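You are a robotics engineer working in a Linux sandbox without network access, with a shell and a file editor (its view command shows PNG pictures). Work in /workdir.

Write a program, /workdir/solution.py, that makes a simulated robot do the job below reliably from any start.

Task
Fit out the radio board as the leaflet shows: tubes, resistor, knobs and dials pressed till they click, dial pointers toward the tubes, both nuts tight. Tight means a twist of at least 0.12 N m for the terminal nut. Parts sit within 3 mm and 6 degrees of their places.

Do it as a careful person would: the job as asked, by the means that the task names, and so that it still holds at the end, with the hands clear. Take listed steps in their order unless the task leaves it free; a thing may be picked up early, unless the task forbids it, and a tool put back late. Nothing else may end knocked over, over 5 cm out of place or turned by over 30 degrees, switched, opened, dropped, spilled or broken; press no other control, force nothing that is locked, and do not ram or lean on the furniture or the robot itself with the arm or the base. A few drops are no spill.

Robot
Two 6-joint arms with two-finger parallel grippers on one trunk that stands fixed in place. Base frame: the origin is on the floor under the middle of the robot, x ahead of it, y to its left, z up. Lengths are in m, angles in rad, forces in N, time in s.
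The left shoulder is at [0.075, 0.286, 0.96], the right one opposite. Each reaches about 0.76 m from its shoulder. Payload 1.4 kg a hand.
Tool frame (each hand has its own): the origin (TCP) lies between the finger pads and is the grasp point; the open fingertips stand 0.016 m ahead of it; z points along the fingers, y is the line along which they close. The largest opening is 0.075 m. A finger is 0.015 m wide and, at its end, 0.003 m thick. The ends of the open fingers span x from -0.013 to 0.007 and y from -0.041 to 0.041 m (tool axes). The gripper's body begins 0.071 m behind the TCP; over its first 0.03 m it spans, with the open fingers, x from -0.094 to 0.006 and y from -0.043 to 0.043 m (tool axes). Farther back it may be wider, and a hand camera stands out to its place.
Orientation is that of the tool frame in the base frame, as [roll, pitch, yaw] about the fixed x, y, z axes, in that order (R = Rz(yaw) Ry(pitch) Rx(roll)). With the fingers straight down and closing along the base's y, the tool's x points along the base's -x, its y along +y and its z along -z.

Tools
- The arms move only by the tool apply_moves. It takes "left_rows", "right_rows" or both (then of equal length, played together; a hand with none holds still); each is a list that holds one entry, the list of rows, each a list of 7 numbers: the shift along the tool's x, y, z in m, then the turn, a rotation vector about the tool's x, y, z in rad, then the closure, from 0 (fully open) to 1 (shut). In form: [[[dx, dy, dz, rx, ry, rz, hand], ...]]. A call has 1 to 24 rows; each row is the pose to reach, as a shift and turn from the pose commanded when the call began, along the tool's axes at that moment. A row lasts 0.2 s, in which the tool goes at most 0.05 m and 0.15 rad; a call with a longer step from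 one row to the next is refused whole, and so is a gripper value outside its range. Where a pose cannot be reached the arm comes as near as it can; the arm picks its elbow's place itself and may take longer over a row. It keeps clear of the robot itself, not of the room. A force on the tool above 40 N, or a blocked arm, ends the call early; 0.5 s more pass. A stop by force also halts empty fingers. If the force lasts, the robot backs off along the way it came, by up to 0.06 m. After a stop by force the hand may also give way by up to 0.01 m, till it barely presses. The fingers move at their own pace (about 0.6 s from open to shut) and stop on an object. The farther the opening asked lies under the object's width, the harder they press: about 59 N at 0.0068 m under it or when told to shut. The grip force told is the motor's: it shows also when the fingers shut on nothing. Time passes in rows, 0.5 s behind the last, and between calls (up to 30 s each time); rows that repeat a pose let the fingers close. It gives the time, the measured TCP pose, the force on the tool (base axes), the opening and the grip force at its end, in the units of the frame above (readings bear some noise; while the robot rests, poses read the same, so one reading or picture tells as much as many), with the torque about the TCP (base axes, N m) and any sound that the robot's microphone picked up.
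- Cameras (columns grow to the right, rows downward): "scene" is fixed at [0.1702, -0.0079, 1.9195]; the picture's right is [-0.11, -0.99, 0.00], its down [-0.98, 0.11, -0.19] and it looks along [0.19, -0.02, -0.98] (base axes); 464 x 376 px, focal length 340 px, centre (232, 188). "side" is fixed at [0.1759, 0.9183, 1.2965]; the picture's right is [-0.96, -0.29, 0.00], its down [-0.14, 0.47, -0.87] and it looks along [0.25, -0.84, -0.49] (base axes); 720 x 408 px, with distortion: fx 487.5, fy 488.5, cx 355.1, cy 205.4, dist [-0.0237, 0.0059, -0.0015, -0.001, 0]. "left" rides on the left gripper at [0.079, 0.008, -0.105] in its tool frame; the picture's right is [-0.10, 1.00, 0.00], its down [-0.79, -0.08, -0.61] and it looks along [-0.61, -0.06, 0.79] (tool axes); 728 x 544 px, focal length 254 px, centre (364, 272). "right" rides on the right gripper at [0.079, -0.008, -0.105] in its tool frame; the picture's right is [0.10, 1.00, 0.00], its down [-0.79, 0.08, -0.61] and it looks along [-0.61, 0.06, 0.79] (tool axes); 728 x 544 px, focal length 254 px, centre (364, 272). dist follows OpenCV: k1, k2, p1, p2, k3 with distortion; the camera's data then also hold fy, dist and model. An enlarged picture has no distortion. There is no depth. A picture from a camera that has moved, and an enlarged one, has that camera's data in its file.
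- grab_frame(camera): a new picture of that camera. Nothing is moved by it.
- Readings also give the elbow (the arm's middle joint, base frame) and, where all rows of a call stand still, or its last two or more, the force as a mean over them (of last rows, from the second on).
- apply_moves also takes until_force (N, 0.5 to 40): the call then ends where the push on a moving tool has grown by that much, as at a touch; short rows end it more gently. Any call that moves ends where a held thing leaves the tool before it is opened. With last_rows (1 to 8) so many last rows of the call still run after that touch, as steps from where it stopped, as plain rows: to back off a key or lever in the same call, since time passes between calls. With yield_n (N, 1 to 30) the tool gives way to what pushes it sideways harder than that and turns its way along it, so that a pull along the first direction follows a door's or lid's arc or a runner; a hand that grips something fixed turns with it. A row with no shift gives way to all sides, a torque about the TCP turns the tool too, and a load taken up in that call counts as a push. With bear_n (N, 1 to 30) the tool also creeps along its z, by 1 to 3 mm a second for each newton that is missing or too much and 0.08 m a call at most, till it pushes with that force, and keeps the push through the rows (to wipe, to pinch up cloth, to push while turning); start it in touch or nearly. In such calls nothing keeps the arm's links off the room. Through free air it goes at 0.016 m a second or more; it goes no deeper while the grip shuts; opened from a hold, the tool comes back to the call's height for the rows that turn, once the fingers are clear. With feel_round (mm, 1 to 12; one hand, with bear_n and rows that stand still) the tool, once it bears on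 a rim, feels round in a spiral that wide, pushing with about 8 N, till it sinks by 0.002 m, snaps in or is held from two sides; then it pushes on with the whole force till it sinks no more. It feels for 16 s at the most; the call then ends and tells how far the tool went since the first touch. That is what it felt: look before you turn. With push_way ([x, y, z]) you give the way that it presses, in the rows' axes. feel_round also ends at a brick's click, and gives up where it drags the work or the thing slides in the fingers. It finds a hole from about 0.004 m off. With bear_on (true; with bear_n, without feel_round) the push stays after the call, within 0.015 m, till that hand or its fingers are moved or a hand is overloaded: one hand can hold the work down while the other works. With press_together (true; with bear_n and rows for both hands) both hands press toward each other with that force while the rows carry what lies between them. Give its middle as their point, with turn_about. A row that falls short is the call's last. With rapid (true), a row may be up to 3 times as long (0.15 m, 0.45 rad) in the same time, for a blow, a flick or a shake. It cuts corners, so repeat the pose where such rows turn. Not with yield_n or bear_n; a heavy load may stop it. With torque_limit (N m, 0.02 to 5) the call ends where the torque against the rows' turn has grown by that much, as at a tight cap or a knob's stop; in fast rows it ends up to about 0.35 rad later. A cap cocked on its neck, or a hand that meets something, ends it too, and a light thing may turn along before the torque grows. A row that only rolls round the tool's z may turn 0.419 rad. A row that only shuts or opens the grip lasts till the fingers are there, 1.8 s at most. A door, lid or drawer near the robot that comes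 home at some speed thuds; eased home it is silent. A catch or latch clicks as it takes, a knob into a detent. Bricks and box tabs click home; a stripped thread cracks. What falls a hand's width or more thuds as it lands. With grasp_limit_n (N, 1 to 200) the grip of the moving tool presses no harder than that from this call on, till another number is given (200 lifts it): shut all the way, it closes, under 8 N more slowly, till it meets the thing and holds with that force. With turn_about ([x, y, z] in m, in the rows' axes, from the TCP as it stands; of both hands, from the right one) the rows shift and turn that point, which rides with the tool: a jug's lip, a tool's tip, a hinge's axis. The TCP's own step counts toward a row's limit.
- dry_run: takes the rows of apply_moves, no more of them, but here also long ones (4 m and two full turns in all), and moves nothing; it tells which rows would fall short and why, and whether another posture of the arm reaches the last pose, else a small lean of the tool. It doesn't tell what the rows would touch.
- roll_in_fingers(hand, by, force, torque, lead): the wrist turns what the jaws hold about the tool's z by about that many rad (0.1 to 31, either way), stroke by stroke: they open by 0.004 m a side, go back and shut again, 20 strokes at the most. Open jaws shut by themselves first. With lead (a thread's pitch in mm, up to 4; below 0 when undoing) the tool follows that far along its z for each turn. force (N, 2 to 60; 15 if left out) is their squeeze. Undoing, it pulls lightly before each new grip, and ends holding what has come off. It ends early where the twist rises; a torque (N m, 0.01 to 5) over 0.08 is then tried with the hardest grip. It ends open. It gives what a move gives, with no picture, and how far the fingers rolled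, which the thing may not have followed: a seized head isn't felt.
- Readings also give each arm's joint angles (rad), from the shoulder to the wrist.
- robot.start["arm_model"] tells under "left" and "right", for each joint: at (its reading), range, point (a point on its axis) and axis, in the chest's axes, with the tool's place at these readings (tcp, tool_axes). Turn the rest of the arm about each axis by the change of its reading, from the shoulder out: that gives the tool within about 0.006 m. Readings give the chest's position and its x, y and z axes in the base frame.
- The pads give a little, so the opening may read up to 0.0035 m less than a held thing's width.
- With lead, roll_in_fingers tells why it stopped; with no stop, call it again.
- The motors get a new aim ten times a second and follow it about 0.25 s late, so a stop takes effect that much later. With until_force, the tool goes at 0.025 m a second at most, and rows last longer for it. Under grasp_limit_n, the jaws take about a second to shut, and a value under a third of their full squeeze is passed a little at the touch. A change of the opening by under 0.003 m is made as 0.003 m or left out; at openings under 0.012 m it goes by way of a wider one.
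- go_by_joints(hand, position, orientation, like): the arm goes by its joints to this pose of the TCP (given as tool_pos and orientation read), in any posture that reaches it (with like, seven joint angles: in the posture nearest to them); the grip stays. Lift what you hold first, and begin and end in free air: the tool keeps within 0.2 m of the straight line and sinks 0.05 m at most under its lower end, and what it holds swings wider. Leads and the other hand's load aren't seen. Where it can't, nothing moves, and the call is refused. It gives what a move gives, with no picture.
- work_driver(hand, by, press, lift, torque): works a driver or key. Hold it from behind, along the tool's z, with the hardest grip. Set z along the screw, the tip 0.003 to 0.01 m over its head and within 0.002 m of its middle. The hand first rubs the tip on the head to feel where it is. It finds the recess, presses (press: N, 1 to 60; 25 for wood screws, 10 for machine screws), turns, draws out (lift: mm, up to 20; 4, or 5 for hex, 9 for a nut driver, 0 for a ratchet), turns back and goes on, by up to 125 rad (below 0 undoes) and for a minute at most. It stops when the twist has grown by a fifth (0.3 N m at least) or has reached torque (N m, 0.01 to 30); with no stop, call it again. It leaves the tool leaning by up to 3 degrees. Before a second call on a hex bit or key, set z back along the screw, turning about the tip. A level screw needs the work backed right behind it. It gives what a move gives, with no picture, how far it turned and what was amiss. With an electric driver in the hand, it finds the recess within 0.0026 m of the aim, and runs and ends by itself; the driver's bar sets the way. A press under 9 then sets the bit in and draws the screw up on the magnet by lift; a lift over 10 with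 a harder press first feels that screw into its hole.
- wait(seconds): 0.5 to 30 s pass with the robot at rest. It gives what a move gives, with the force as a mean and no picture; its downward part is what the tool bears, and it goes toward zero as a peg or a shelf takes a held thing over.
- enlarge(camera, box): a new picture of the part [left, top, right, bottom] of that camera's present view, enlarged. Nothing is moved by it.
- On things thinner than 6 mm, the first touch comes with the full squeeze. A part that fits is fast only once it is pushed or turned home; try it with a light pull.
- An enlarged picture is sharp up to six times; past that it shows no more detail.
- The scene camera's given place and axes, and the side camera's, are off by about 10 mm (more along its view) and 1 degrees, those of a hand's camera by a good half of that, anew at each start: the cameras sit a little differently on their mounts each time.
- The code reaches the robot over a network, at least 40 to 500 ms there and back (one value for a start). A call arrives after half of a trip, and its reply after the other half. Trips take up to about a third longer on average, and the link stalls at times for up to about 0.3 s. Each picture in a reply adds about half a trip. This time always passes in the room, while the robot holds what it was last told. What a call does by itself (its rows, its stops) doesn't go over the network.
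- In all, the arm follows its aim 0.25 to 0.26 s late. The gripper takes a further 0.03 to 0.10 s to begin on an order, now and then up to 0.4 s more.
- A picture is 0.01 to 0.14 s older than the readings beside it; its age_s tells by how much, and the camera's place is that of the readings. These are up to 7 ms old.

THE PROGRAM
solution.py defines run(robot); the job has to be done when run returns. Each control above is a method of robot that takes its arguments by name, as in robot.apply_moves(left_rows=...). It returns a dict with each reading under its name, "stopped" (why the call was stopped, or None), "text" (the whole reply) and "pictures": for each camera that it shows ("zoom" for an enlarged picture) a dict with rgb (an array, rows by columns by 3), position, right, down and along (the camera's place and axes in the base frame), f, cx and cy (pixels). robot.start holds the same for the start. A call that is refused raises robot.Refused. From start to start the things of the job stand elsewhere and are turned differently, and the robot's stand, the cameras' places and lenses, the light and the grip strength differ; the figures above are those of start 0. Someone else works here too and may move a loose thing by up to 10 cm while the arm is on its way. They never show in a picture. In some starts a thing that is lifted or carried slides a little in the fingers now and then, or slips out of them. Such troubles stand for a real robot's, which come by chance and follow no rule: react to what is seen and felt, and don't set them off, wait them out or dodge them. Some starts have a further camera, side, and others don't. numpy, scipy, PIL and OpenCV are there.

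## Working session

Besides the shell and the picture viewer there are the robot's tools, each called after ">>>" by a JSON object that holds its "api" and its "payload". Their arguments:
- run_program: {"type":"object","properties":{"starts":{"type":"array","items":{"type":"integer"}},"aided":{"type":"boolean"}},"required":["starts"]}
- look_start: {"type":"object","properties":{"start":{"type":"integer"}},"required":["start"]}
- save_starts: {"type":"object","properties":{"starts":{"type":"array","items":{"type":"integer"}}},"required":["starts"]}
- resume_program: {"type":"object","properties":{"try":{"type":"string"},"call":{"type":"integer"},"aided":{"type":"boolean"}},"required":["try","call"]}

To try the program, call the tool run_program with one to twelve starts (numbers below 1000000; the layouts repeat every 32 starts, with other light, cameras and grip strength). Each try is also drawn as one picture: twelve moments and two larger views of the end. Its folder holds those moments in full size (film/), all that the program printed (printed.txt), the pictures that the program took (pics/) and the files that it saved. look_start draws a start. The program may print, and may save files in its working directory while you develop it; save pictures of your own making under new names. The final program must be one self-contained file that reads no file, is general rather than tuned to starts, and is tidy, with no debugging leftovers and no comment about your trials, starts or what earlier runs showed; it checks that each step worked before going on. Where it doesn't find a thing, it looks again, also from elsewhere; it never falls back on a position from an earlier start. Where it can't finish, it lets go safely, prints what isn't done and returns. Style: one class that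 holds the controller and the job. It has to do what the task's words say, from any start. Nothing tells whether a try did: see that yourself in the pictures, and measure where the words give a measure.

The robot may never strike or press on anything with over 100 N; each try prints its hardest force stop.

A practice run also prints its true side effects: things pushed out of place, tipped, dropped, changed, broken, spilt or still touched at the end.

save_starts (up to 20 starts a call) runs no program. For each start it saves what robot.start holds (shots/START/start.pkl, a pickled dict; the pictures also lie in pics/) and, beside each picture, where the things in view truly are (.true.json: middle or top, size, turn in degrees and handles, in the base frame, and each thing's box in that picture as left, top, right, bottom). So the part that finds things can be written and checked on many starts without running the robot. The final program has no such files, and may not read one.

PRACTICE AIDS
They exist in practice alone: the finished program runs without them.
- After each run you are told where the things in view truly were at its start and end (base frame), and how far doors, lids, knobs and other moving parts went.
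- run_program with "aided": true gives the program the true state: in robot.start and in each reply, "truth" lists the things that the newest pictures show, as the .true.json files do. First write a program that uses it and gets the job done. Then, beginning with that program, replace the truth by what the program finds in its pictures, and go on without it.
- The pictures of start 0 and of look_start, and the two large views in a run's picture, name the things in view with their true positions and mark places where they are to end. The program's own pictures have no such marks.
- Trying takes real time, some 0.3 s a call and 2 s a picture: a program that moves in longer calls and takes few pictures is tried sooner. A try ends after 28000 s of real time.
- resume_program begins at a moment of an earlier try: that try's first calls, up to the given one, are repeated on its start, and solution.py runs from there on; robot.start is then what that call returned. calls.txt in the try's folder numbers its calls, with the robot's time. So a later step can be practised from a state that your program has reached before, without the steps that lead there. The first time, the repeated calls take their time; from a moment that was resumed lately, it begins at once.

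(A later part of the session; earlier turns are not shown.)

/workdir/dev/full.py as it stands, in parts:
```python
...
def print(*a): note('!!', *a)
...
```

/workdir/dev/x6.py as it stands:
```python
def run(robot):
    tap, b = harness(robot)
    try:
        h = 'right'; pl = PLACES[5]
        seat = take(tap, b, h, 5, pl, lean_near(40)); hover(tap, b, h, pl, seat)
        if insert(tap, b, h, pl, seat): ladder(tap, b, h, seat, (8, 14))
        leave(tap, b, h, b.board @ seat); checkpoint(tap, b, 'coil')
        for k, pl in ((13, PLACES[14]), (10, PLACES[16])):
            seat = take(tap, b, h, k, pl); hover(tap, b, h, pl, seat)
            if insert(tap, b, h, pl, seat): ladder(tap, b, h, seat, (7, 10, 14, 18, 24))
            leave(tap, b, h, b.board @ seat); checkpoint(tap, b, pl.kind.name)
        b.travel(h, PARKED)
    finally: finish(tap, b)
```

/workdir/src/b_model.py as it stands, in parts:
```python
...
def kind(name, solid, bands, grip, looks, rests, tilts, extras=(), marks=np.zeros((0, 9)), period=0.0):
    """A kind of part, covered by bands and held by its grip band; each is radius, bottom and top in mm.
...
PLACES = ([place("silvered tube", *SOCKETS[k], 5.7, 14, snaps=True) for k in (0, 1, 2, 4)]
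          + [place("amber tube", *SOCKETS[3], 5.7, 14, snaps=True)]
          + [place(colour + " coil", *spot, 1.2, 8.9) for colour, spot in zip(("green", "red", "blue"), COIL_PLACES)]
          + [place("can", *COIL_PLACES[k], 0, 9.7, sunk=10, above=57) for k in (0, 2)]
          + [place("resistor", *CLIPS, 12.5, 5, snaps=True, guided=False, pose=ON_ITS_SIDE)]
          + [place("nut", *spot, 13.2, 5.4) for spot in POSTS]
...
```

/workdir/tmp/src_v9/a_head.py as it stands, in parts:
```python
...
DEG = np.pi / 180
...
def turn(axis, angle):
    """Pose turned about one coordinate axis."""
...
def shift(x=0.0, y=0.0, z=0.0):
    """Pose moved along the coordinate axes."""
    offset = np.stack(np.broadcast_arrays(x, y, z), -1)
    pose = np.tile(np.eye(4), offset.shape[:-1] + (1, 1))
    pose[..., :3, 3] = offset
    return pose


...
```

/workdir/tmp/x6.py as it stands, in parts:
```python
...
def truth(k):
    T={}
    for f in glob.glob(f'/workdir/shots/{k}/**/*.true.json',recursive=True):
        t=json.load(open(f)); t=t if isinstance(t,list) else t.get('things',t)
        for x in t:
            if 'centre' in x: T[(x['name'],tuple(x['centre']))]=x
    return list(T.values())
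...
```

```bash
cd /workdir && cat dev/s2.py tmp/y1.py tmp/x6.py; cat tmp/ed.py; ls runs | tail -8; ls shots
```

```text
# offline planning check from a recorded survey: s2.py RUN ...
exec(open('/workdir/dev/lib2.py').read())
import time
def mid(K,T): return middle_of(K,T)
class Dummy:
    start={h+'_joint angles':[0,0,0,1.5,1,1.57,0] for h in SIDE}; Refused=KeyError
src=open('/workdir/dev/s1.py').read(); exec(src[src.index('class Sim'):src.index('def sim(')])
def world(run):
    f=f'/workdir/tmp/world_{run}.pkl'
    if not os.path.exists(f):
        D=loadlog(run); x,y,yaw=D['board'][0]; B=shift(x,y,TABLE+BOARD_TOP)@turn(Z,yaw)
        W=[v['n'] for v in D['views'] if D['by'][v['n']]['kw'].get('box')==list(WIDE)]; n0=int([l for l in D['notes'] if ' found ' in l][0].split()[0])
        views=[runview(D,run,n,True) for n in W if n<=n0]; b=RadioBuilder(Dummy()); b.board_history=[D['board'][0]]
        b.walls,b.racks,b.table=spot_furniture(views,B); b.doubt=0.15 * np.clip(length(MAP - B[:3, 3]) / 0.1 - 5.2, 0, 1.5); b.search(views,b.parts,.4)
        pickle.dump((D['board'][0],{h:D['arms'][h].errors for h in SIDE},b.walls,b.racks,b.table,[p.pose for p in b.parts]),open(f,'wb'))
    return pickle.load(open(f,'rb'))
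def sim(run,board=None):
    B,E,walls,racks,table,poses=world(run); b=Sim(Dummy()); b.board_lost=False; b.board_history=[B if board is None else np.array(board)]; b.reply={h+k:0 for h in SIDE for k in ('_width','_gripper_force')}
    for h in SIDE: b.arms[h].errors=E[h]; b.arms[h].target=PARKED
    b.walls,b.racks,b.table=walls,racks,table
    for p,T in zip(b.parts,poses): p.pose=T; p.last_seen=mid(p.kind,T)
    return b
def whole(b,name):
    t0=time.time(); NOTES.clear(); print('START',name,b.board_history[-1])
    for p in b.parts: b.persist(b.keep_reachable,p)
    for k,p in enumerate(b.parts):
        note('==',k,p.kind.name); n=[0]
        def step(p):
            n[0]+=1
            return True if n[0]>5 else b.fit(p)
        b.persist(step,p)
        if not p.seated or not p.done:
            print('   FAILED',k,p.kind.name,p.last_seen[:2],p.pose[:3,2] if p.pose is not None else None); p.pose=b.board@p.place.seat; p.done=p.seated=True
            for a in b.arms.values(): a.held=None; a.target=PARKED
    open(f'/workdir/tmp/notes_{name}.txt','w').write('\n'.join(NOTES)); print('   time',round(time.time()-t0),flush=True)
if __name__=='__main__':
    for run in sys.argv[1:]: whole(sim(run),run)
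exec(open('/workdir/dev/s2.py').read().split("if __name__")[0])
run=sys.argv[1]; B0=world(run)[0]
for arg in sys.argv[2:]:
    d=np.array(arg.split(','),float)*(MM,MM,DEG); b=sim(run,B0+d); out=[]
    for p in b.parts: p.pose=None
    b.racks=[]
    for k,p in enumerate(b.parts):
        seat=b.board@p.place.seat
        if k in (2,5,6,7,8,9,10,11,12,13,14,15,16):
            H=[b.holds(h,p,seat,True)[1] for h in SIDE]; c=min(x.min(initial=99) for x in H); s='%s %.1f'%(p.kind.name[:4],c)
            if p.kind.name=='nut':
                try: s+='/%d'%len(b.plan_strokes(p)[1])
                except Failed: s+='/-'
            out.append(s)
        p.pose=seat
    print(run[-2:],arg,' '.join(out),flush=True)
import glob,json,re,numpy as np
def truth(k):
    T={}
    for f in glob.glob(f'/workdir/shots/{k}/**/*.true.json',recursive=True):
        t=json.load(open(f)); t=t if isinstance(t,list) else t.get('things',t)
        for x in t:
            if 'centre' in x: T[(x['name'],tuple(x['centre']))]=x
    return list(T.values())
if __name__=='__main__':
    print(sorted({x['name'] for k in range(20) for x in truth(k)}))
    for d in sorted(glob.glob('/workdir/runs/03[134]_start*')):
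        k=int(d.split('start')[1])%32; T=truth(k); L=open(d+'/notes.txt').read().split('\n'); F=[l for l in L if ' found ' in l][:10]; out=[]
        for l in F:
            name=l.split(' found ')[1].split(' (')[0]
            for p in re.findall(r'\[(.*?)\]',l):
                p=np.array(p.split(),float)/1e3; key=name.split()[-1]
                C=[x for x in T if key in x['name'] and 'rack' not in x['name']]
                if not C: continue
                e=min((np.array(x['centre'])-p for x in C),key=np.linalg.norm)
                if np.linalg.norm(e[:2])>.03 or abs(e[2])>.012: out.append(f'{name} {(p*1e3).round()} {(e*1e3).round()}')
        print(d[-3:],k,*[o for o in out if not o.startswith('nut')],sep=' | ')
import re
def sub(f,a,b,n=1):
    p='/workdir/src/'+f; s=open(p).read(); assert s.count(a)>=1,(f,a); assert n==0 or s.count(a)==n,(f,a,s.count(a)); open(p,'w').write(s.replace(a,b))
def method(f,name,new):
    """replace a whole def (method or function)"""
    p='/workdir/src/'+f; s=open(p).read(); m=re.search(r'^( *)def '+name+r'\(',s,re.M); assert m,(f,name); ind=m[1]
    e=re.compile(r'\n\n+(?='+ind+r'\S)' if not ind else r'\n\n+(?= {0,4}\S)').search(s,m.end()); end=e.start() if e else len(s.rstrip('\n'))
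    open(p,'w').write(s[:m.start()]+new.strip('\n')+s[end:])
034_start146
034_start147
035_start20
035_start21
035_start22
035_start23
035_start24
035_start25
0
1
10
100
101
102
103
104
105
106
107
108
109
11
110
111
112
113
114
115
12
13
14
15
16
17
18
19
2
20
21
22
23
24
25
26
27
28
29
3
30
31
4
5
6
64
65
66
67
68
69
7
70
71
72
73
74
75
76
77
78
79
8
80
81
82
83
9
96
97
98
99
```

```bash
cd /workdir && sed -n 430,590p src/b_model.py; cat > tmp/y2.py <<'E'
exec(open('/workdir/dev/lib2.py').read())
exec(open('/workdir/tmp/x6.py').read().split("if __name__")[0])
for k in range(32):
    kk=k if os.path.exists(f'/workdir/shots/{k}') else k+64
    T=[x for x in truth(kk) if 'board' in x['name']]
    if not T: print(k,'none'); continue
    if k==0: print(T[0])
    x=T[0]; yaw=[v for a,v in x.items() if 'turn' in a][0]
    B=shift(*x['centre'])@turn(Z,yaw*DEG)
    P=np.array([(B@p.seat)[:3,3] for p in PLACES]); nm=[p.kind.name for p in PLACES]
    print(k,np.round(x['centre'][:2],3),round(yaw),'near %.3f %s y%.2f'%(P[:,0].min(),nm[P[:,0].argmin()],P[P[:,0].argmin(),1]),'far %.3f %s y%.2f'%(P[:,0].max(),nm[P[:,0].argmax()],P[P[:,0].argmax(),1]))
E
python tmp/y2.py
```

```text
    """By how much the spin at which a part's pins or marks show best beats any other, and the pose so spun."""
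    spins = np.arange(-kind_of_part.period / 2, kind_of_part.period / 2, 3 * DEG)
    scores = np.zeros(len(spins))
    for k, spun in enumerate(pose @ turn(Z, spins)):
        found = find_edges(view, telling_edges(kind_of_part, eye_in(view, spun)), spun, 0.6 * MM)
        near = np.exp(-0.5 * (found[:, 7:10] / (2 * found[:, 6:7])) ** 2)
        scores[k] = ((found[:, 10:] * near).max(1) - 0.2).sum()
    best = scores.argmax()
    apart = wrap(spins - spins[best], kind_of_part.period)
    weights = np.maximum(scores - 0.7 * scores[best], 0) * (abs(apart) < 10 * DEG)
    return (scores[best] - max(scores[abs(apart) > 25 * DEG].max(), 0),
            pose @ turn(Z, spins[best] + weights @ apart / (weights.sum() + 1e-9)))


END_FOR_END = shift(z=65 * MM) @ turn(X, np.pi)


def is_reversed(view, coil_kind, pose):
    """Tells whether a coil shows the other end than this pose has it: its top is coloured, its foot is all black."""
    eye, hue = eye_in(view, pose), np.log(coil_kind.solid.colours[-1]) - np.log(coil_kind.solid.colours[-1]).mean()
    top = eye[2] > 32 * MM
    radius, angle = grid((3, 13.3), np.arange(16) * np.pi / 8)
    face = np.c_[radius * np.cos(angle), radius * np.sin(angle), np.full_like(angle, 56 if top else 9)] * MM
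    middle, rim = np.log(sample(view.image, project(view, carry(pose, face)).reshape(2, -1, 2)) + 1e-3) @ hue / (hue @ hue)
    tinted = np.median(middle) - np.percentile(rim, 25)
    return abs(unit(eye - face.mean(0))[2]) > 0.25 and (tinted < 0.12 if top else tinted > 0.42)


# The flat face of a finger: rows (a, b, c) of a x + b z < c.
PAD = np.array([(1, 0, 5 * MM), (0, 1, 15 * MM), (0, -1, 8 * MM), (-1, 0, 12 * MM), (-0.65, 0.76, 15.5 * MM)])


def to_grasps(kind_of_part, values):
    """Tool poses in a part's frame that close across its axis, and how much of its grip band lies on the pads.

    Values run from 0 to 1: the height in the band, the heading, the lean and the place on the pad.
    """
    _, bottom, top = kind_of_part.grip
    height, heading, lean, x, z = np.moveaxis(values, -1, 0)
    grasps = (shift(z=bottom + height * (top - bottom)) @ pointing(2 * np.pi * heading, 5.4 * lean - 2.7)
              @ shift((6 - 10 * x) * MM, 0, (4 - 18 * z) * MM))
    band = carry(invert(grasps), np.linspace((0, 0, bottom), (0, 0, top), 24))
    return grasps, (band[..., ::2] @ PAD[:, :2].T < PAD[:, 2]).all(-1).mean(-1) * (top - bottom)


def to_touches(kind_of_part, pose, headings, leans, rolls):
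    """Tool poses that lay a flat side of the shut fingertips on a part's far edge, and the way that side faces."""
    tools = pointing(headings, leans, rolls)
    across = np.c_[np.cos(rolls), -np.sin(rolls), 0 * rolls]
    facing = (tools[:, :3, :3] @ unit(across + abs(across[:, 1:2]) * (0, 0, 0.19))[..., None])[..., 0]
    radius, height = np.repeat(kind_of_part.solid.nodes, 36, 0).T
    angle = np.arange(len(radius)) * 10 * DEG
    surface = carry(pose, np.c_[radius * np.cos(angle), radius * np.sin(angle), height])
    depth = facing @ surface.T
    weights = np.exp((depth.min(1, keepdims=True) - depth) / (0.2 * MM))
    spots = (tools[:, :3, :3] @ (across * (6 * MM, 4 * MM, 0) + FINGERTIP)[..., None])[..., 0]
    tools[:, :3, 3] = weights @ surface / weights.sum(1, keepdims=True) - spots
    return tools, facing


def jaws(kind_of_part, gap):
    """Opening that leaves this gap on each side of a part."""
    return min(2 * (kind_of_part.grip[0] + gap), OPENING)


def corners_of(kind_of_part, pose, margin=0.0):
    reach = kind_of_part.radius + margin
    return carry(pose, np.array(grid((-reach, reach), (-reach, reach), (-margin, kind_of_part.height + margin))).T)


def middle_of(kind_of_part, pose):
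    return (pose @ (0, 0, kind_of_part.height / 2, 1))[..., :3]


def blocks_of(kind_of_part, pose):
    return [place_block(pose, item) for item in kind_of_part.blocks]


def square_round(point, half):
    return point + np.array(grid((-half, half), (-half, half), (0,))).T


def fit_part(view, kind_of_part, pose, information, reaches, slack=0.0):
    fit = fit_edges([view], lambda eye: part_edges(kind_of_part, eye), pose, information, reaches, slack)
    fit.pose = settle_spin(kind_of_part, fit.pose, pose)
    return fit


def reframe(information, pose):
    """Information about moves in an outer frame, restated for moves of a frame at this pose in it."""
    rotation = pose[:3, :3]
    change = np.block([[rotation, np.cross(pose[:3, 3], rotation.T).T], [np.zeros((3, 3)), rotation]])
    return change.T @ information @ change


def resting(kind_of_part, pose, across, up, tilt, yaw):
    """Prior for a part on a level top, from spreads (mm, degrees) about its middle in the room's axes."""
    return reframe(certainty(across, across, up, tilt, tilt, yaw), shift(*-middle_of(kind_of_part, pose)) @ pose)


def block_points(item):
    """Points whose hull is a round obstacle."""
    inverse, half, radius = item
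    angle, z = grid(np.arange(12) * np.pi / 6, (-half[2], half[2]))
    return carry(invert(inverse), np.c_[radius * np.cos(angle), radius * np.sin(angle), z])


def settle_spin(kind_of_part, pose, like):
    """The same pose, with a round part spun about its axis to be most like another."""
    return pose if kind_of_part.period else pose @ turn(Z, -heading_of(invert(like) @ pose))


def place(name, x, y, z, entry, snaps=False, guided=True, sunk=2, above=0, pose=shift()):
    """Where a part belongs (mm); it meets its mount so much higher, and may have to start from farther above.

    It is sunk some way into the mount by sight. From there on most mounts guide their part:
    they bite below one height and have caught it for sure below another.
    """
    return SimpleNamespace(kind=KINDS[name], seat=shift(x * MM, y * MM, z * MM) @ pose, entry=entry * MM, snaps=snaps,
                           guided=guided, lowered=(entry - sunk) * MM, headroom=(max(entry, above) + 12) * MM,
                           biting=(entry - (0.9 if KINDS[name].extras else 1.3)) * MM, caught=(entry - max(2.5, 0.32 * entry)) * MM)


ON_ITS_SIDE = turn(Y, np.pi / 2) @ shift(z=-KINDS["resistor"].height / 2)
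PLACES = ([place("silvered tube", *SOCKETS[k], 5.7, 14, snaps=True) for k in (0, 1, 2, 4)]
          + [place("amber tube", *SOCKETS[3], 5.7, 14, snaps=True)]
          + [place(colour + " coil", *spot, 1.2, 8.9) for colour, spot in zip(("green", "red", "blue"), COIL_PLACES)]
          + [place("can", *COIL_PLACES[k], 0, 9.7, sunk=10, above=57) for k in (0, 2)]
          + [place("resistor", *CLIPS, 12.5, 5, snaps=True, guided=False, pose=ON_ITS_SIDE)]
          + [place("nut", *spot, 13.2, 5.4) for spot in POSTS]
          + [place(name, *spot, 3.8, 10.6, snaps=True) for name, spot in zip(("knob", "knob", "dial", "dial"), SHAFTS)])
THREAD, PITCH, NOTCHES = 6 * MM, 1 * MM, 48
TWIST, AMPLE_TWIST = 0.12, 0.2
GAP, BACK_OFF, HOVER, LIFT = 6 * MM, 45 * MM, 6 * MM, 30 * MM
# Where a mount may truly lie from where it is seen, along and across the line of sight, and how likely that is.
AIMS = np.array(grid(np.linspace(-3, 3, 13), np.linspace(-1.5, 1.5, 7), (0,))).T * MM
CHANCES = np.exp(-0.5 * length(AIMS / (1.6 * MM, 0.7 * MM, 1)) ** 2)
# Spins that are tried in turn where a coil's pins only bite.
SPINS = np.array([0, 5, -5, 9, -9, 2, 13, -13]) * DEG
# Pushes that follow each other until a part clicks; those from the sides free one that jams.
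PUSHES = ((0, 0, -13), (0, 0, -19), (0, 0, -25), (4, 0, -25), (0, 4, -25), (-4, 0, -25), (0, -4, -25), (0, 0, -31))
TRUNK = [block(shift(-0.1, 0), 0.268, 0.5, 0, 0.893)] + [block(shift(0.06, y), 0, 0, 0, 1.04, 0.064) for y in (-0.3, 0.3)]
# Tool places (x, y to the arm's side, heading, lean) that overlook the table's middle and all of it.
BOARD_OUTLOOKS = ((0.36, 0.08, -0.2, 0.12), (0.45, 0.06, -0.45, 0.4), (0.45, 0.16, -0.3, 0.3), (0.28, 0.14, -0.3, 0),
                  (0.42, 0, -0.5, 0.25), (0.3, 0, -0.3, 0.12), (0.38, 0.14, -0.6, 0.12), (0.3, 0.22, 0, 0))
OUTLOOKS = ((0.28, 0.14, -0.3, 0), (0.45, 0.06, -0.45, 0.4), (0.53, 0.26, -0.1, 0.42), (0.48, 0.32, 0.7, 0.3),
            (0.45, 0.3, 0, 0.15), (0.33, 0.33, 0.9, 0.05), (0.3, 0.3, 0.1, -0.1))
WIDE = (110, 0, 618, 380)


def outlook_pose(hand, x, y, heading, lean):
    return shift(x, y * SIDE[hand], 0.98) @ pointing(heading * SIDE[hand], lean)


def centred(grasp):
    """The grasp once the fingers have drawn the part's axis into the plane between them."""
    held = invert(grasp)
    axis, foot = held[:3, 2], held[:3, 3]
    level = unit(axis * (1, 0, 1))
    middle = foot - axis * (foot @ axis)
    return invert(shift(*middle * (1, 0, 1)) @ to_pose(np.r_[0, 0, 0, np.cross(axis, level)]) @ shift(*-middle) @ held)
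{'name': 'radio board', 'centre': [0.435, -0.05, 0.762], 'size': [0.38, 0.2, 0.044], 'yaw': -90.0, 'tilt': 0, 'foot_top_z': [0.74, 0.784], 'box': [166, 210, 428, 334]}Traceback (most recent call last):
  File "/workdir/tmp/y2.py", line 8, in <module>
    x=T[0]; yaw=[v for a,v in x.items() if 'turn' in a][0]
                ~~~~~~~~~~~~~~~~~~~~~~~~~~~~~~~~~~~~~~~^^^
IndexError: list index out of range
```

View /workdir/shots/21/pics/000_scene.png

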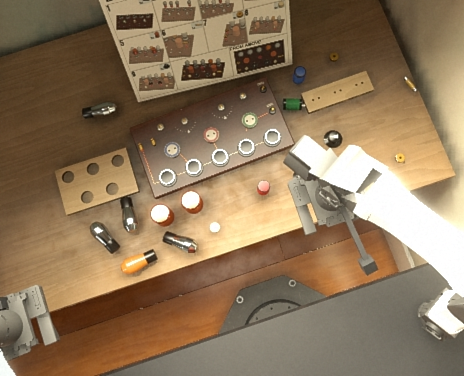

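View /workdir/shots/23/pics/000_scene.png

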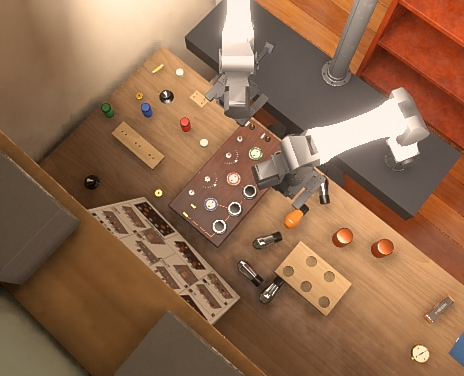

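```bash
cd /workdir && sed -i "s/yaw=\[v for a,v in x.items() if 'turn' in a\]\[0\]/yaw=x['yaw']/" tmp/y2.py && python tmp/y2.py; python - <<'E'
exec(open('/workdir/tmp/x6.py').read().split("if __name__")[0])
for k in (21,23):
    print(k)
    for x in truth(k): print('  ',x['name'],x['centre'],x['size'],x.get('yaw'),x.get('tilt'))
E
grep -n "def spot_furniture" -A62 src/b_search.py
```

```text
{'name': 'radio board', 'centre': [0.435, -0.05, 0.762], 'size': [0.38, 0.2, 0.044], 'yaw': -90.0, 'tilt': 0, 'foot_top_z': [0.74, 0.784], 'box': [166, 210, 428, 334]}
0 [ 0.43 -0.05] -90 near 0.365 knob y0.06 far 0.499 silvered tube y0.09
1 [ 0.47 -0.02] -92 near 0.397 knob y-0.13 far 0.540 silvered tube y0.12
2 [ 0.45 -0.05] -90 near 0.384 knob y0.06 far 0.518 silvered tube y0.09
3 [0.39 0.01] -90 near 0.317 knob y0.13 far 0.451 silvered tube y0.16
4 [0.46 0.05] -80 near 0.366 nut y0.20 far 0.547 silvered tube y-0.08
5 [ 0.32 -0.05] 97 near 0.236 silvered tube y0.08 far 0.403 nut y-0.21
6 [ 0.4  -0.01] -91 near 0.323 knob y-0.12 far 0.461 silvered tube y0.13
7 [ 0.4  -0.03] -90 near 0.333 knob y0.08 far 0.467 silvered tube y0.11
8 [0.48 0.05] -90 near 0.415 knob y0.16 far 0.549 silvered tube y-0.09
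9 [ 0.43 -0.05] -90 near 0.365 knob y0.06 far 0.499 silvered tube y0.09
10 [ 0.48 -0.04] -94 near 0.403 knob y-0.15 far 0.555 silvered tube y0.09
11 [ 0.38 -0.02] 91 near 0.310 silvered tube y0.11 far 0.448 knob y-0.14
12 [ 0.48 -0.05] -90 near 0.415 knob y0.06 far 0.549 silvered tube y-0.19
13 [0.53 0.03] -89 near 0.462 knob y0.14 far 0.600 silvered tube y-0.11
14 [0.53 0.07] -88 near 0.454 knob y0.18 far 0.597 silvered tube y-0.07
15 [ 0.39 -0.15] -90 near 0.315 knob y-0.04 far 0.449 silvered tube y-0.01
16 [0.31 0.01] -92 near 0.237 knob y-0.10 far 0.380 silvered tube y0.15
17 [0.39 0.05] -90 near 0.315 knob y0.16 far 0.449 silvered tube y0.19
18 [0.43 0.  ] -90 near 0.365 knob y0.11 far 0.499 silvered tube y0.14
19 [ 0.48 -0.01] -91 near 0.407 knob y-0.12 far 0.545 silvered tube y0.13
20 [0.38 0.04] -90 near 0.309 knob y0.15 far 0.443 silvered tube y0.18
21 [0.63 0.02] 93 near 0.555 silvered tube y0.16 far 0.702 knob y-0.09
22 [ 0.55 -0.06] 88 near 0.477 silvered tube y-0.20 far 0.620 knob y0.05
23 [ 0.39 -0.03] 1 near 0.222 nut y-0.04 far 0.529 silvered tube y0.03
24 [ 0.35 -0.06] -89 near 0.275 knob y0.05 far 0.413 silvered tube y-0.20
25 [ 0.49 -0.04] -90 near 0.421 knob y0.07 far 0.555 silvered tube y-0.18
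26 [0.48 0.05] -90 near 0.415 knob y0.16 far 0.549 silvered tube y-0.09
27 [ 0.48 -0.06] -98 near 0.395 knob y-0.16 far 0.563 silvered tube y0.07
28 [ 0.42 -0.02] -92 near 0.347 knob y-0.13 far 0.490 silvered tube y0.11
29 [0.39 0.05] -90 near 0.315 knob y0.16 far 0.449 silvered tube y0.19
30 [0.41 0.03] -91 near 0.341 knob y-0.09 far 0.479 silvered tube y0.16
31 [0.38 0.  ] -77 near 0.280 nut y0.15 far 0.476 silvered tube y-0.12
21
   radio board [0.626, 0.022, 0.762] [0.38, 0.2, 0.044] 93.0 0
   green coil [0.64, -0.206, 0.755] [0.03, 0.03, 0.056] 160.0 90
   red coil [0.455, -0.058, 0.768] [0.03, 0.03, 0.056] 11.0 0
   blue coil [0.704, -0.242, 0.768] [0.03, 0.03, 0.056] -165.0 0
   copper shield can [0.476, 0.119, 0.773] [0.049, 0.049, 0.066] 91.0 0
   copper shield can [0.469, 0.198, 0.773] [0.049, 0.049, 0.066] -4.0 0
   silvered amplifier tube [0.392, 0.176, 0.758] [0.038, 0.038, 0.09] -18.0 86
   silvered amplifier tube [0.788, 0.275, 0.758] [0.038, 0.038, 0.09] 12.0 86
   silvered amplifier tube [0.498, 0.28, 0.758] [0.038, 0.038, 0.09] -72.0 86
   amber detector tube [0.381, 0.289, 0.758] [0.038, 0.038, 0.09] -152.0 86
   silvered amplifier tube [0.467, 0.353, 0.758] [0.038, 0.038, 0.09] 135.0 86
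   tuning dial [0.454, -0.163, 0.752] [0.048, 0.048, 0.024] -162.0 0
   tuning dial [0.523, -0.272, 0.752] [0.048, 0.048, 0.024] -16.0 0
   rheostat knob [0.402, 0.086, 0.75] [0.025, 0.025, 0.02] 111.0 0
   rheostat knob [0.371, -0.238, 0.75] [0.025, 0.025, 0.02] -162.0 0
   terminal nut [0.421, -0.41, 0.746] [0.023, 0.023, 0.013] 75.0 0
23
   radio board [0.39, -0.032, 0.762] [0.38, 0.2, 0.044] 1.0 0
   green coil [0.482, -0.48, 0.768] [0.03, 0.03, 0.056] 66.0 0
   red coil [0.356, -0.262, 0.768] [0.03, 0.03, 0.056] -99.0 0
   blue coil [0.4, -0.388, 0.768] [0.03, 0.03, 0.056] -131.0 0
   copper shield can [0.316, 0.326, 0.773] [0.049, 0.049, 0.066] 51.0 0
   copper shield can [0.265, 0.432, 0.773] [0.049, 0.049, 0.066] 166.0 0
   silvered amplifier tube [0.467, 0.165, 0.758] [0.038, 0.038, 0.09] 83.0 86
   silvered amplifier tube [0.569, 0.267, 0.758] [0.038, 0.038, 0.09] 111.0 86
   silvered amplifier tube [0.233, 0.192, 0.758] [0.038, 0.038, 0.09] -22.0 86
   amber detector tube [0.353, 0.183, 0.758] [0.038, 0.038, 0.09] 107.0 86
   silvered amplifier tube [0.57, 0.186, 0.758] [0.038, 0.038, 0.09] 16.0 86
   tuning dial [0.317, -0.387, 0.752] [0.048, 0.048, 0.024] -26.0 0
   tuning dial [0.68, -0.362, 0.752] [0.048, 0.048, 0.024] 33.0 0
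   rheostat knob [0.358, -0.183, 0.75] [0.025, 0.025, 0.02] 19.0 0
   rheostat knob [0.227, -0.409, 0.75] [0.025, 0.025, 0.02] -5.0 0
   terminal nut [0.375, -0.452, 0.746] [0.023, 0.023, 0.013] 71.0 0
46:def spot_furniture(views, board):
47-    """Obstacles for the wall and the leaflet, those for the racks, and a map of the table's top."""
48-    def straight(span):
49-        return outline_edges([(0, span / 2, 0), (0, -span / 2, 0)], SHINY, 40)[:40]
50-
51-    ground, raised = (slopes(views, height, (0, 0.5, 0.5), 0.02) for height in (0, 0.01))
52-    square = np.arange(-3, 3.1, 0.5)
53-    _, front = spot_outline(ground, straight(1000), square, (abs(MAP_Y - 0.07) < CELL) & (MAP_X < board[0, 3]))
54-    _, wall = spot_outline(slopes(views, 0, (-1, 0, 1), 0.01), straight(450), square - 90,
55-                           (abs(MAP_X - 0.6) < CELL) & (MAP_Y < -0.4))
56-    _, leaflet = spot_outline(ground, straight(420), range(-25, 25), MAP_X > board[0, 3] + 0.1)
57-    blocks = [block(wall @ shift(0.495), 0.5, 1, 0, 1), block(leaflet @ LEAFLET[0], *LEAFLET[1:])]
58-    table = (carry(invert(front), MAP)[..., 0] > 0) & (MAP_X < 0.83)
59-    for width, span, height in RACKS:
60-        free = table & (room_on_map(blocks + [place_block(board, BOARD_BLOCKS[0])]) > 0.4 * width * MM)
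61-        corners = np.array([(1, 1, 0), (-1, 1, 0), (-1, -1, 0), (1, -1, 0)]) * (width / 2, span / 2, 0)
62-        clarity, rack = spot_outline(raised, outline_edges(corners, SHINY, 6), range(-90, 90, 3), free)
63-        if clarity > 0.5:
64-            blocks.append(block(rack, width / 2 * MM, span / 2 * MM, 0, height * MM))
65-    return blocks[:2], blocks[2:], table
66-
67-
68-def gap_to(blocks, points):
69-    """Distance from points to these obstacles alone, up to 0.05."""
70-    return distance_to([place_block(shift(z=0.05), item) for item in blocks], points + (0, 0, 0.05))
71-
72-
73-def room_on_map(blocks):
74-    return gap_to(blocks, MAP + (0, 0, 5 * MM))
75-
76-
77-def wood_map(view, table, blocks):
78-    """The tint of the bare table around each cell in this view, and its usual tint."""
79-    spots = MAP[::2, ::2]
80-    pixels = project(view, spots)
81-    bare = table[::2, ::2] & (sample(view.clear, pixels) == 255)
82-    for share in (0.01, 0.05, 0.15, 0.4):
83-        bare &= distance_to(blocks, spots + share * (view.pose[:3, 3] - spots)) > 0
84-    tints = np.log(sample(view.image, pixels) + 1e-3) @ TINT.T
85-    # A chequer fills the rest: it leaves a median alone.
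86-    chequer = 255 * (np.indices(bare.shape).sum(0) % 2)[..., None]
87-    coded = np.where(bare[..., None], np.clip(tints * 250 + 128, 0, 255), chequer).astype(np.uint8)
88-    median = np.float32(cv2.medianBlur(coded, 25))
89-    known = np.float32((median % 255 > 0).all(-1)) + 1e-6
90-    wood = (blur(median * known[..., None], 2) / blur(known, 2)[..., None] - 127.5) / 250
91-    return cv2.resize(wood, MAP_X.shape[::-1]), np.median(tints[bare], 0) if bare.any() else 0.0
92-
93-
94-def tint_maps(views, height):
95-    """For each tint, a map of how much the views agree that it is there at this height."""
96-    known = np.float32(list(TINTS.values()))
97-
98-    def feature(view, colours):
99-        tints = colours @ TINT.T - view.wood
100-        # Glare pales the wood, and with it the difference in hue between wood and part.
101-        paled = (view.usual - view.wood) * np.float32((0, 1, 1))
102-        along = (tints @ known.T + (tints * paled).sum(-1, keepdims=True)) / np.sqrt(
103-            (known ** 2).sum(1) + 2 * paled @ known.T + (paled ** 2).sum(-1, keepdims=True) + 1e-6)
104-        alike = np.maximum(along, 0) / np.sqrt((tints ** 2).sum(-1, keepdims=True) + 0.035 ** 2)
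105-        too_blue = np.clip((tints[..., 2:] - known[:, 2]) / 0.06 - 1.2, 0, 1) * (known[:, 2] > 0.05) * (known[:, 2] < 0.2)
106-        return np.moveaxis(np.float32(alike ** 8 * (1 - too_blue)), -1, 0)
107-    return dict(zip(TINTS, overhead(views, height, feature)))
108-
```

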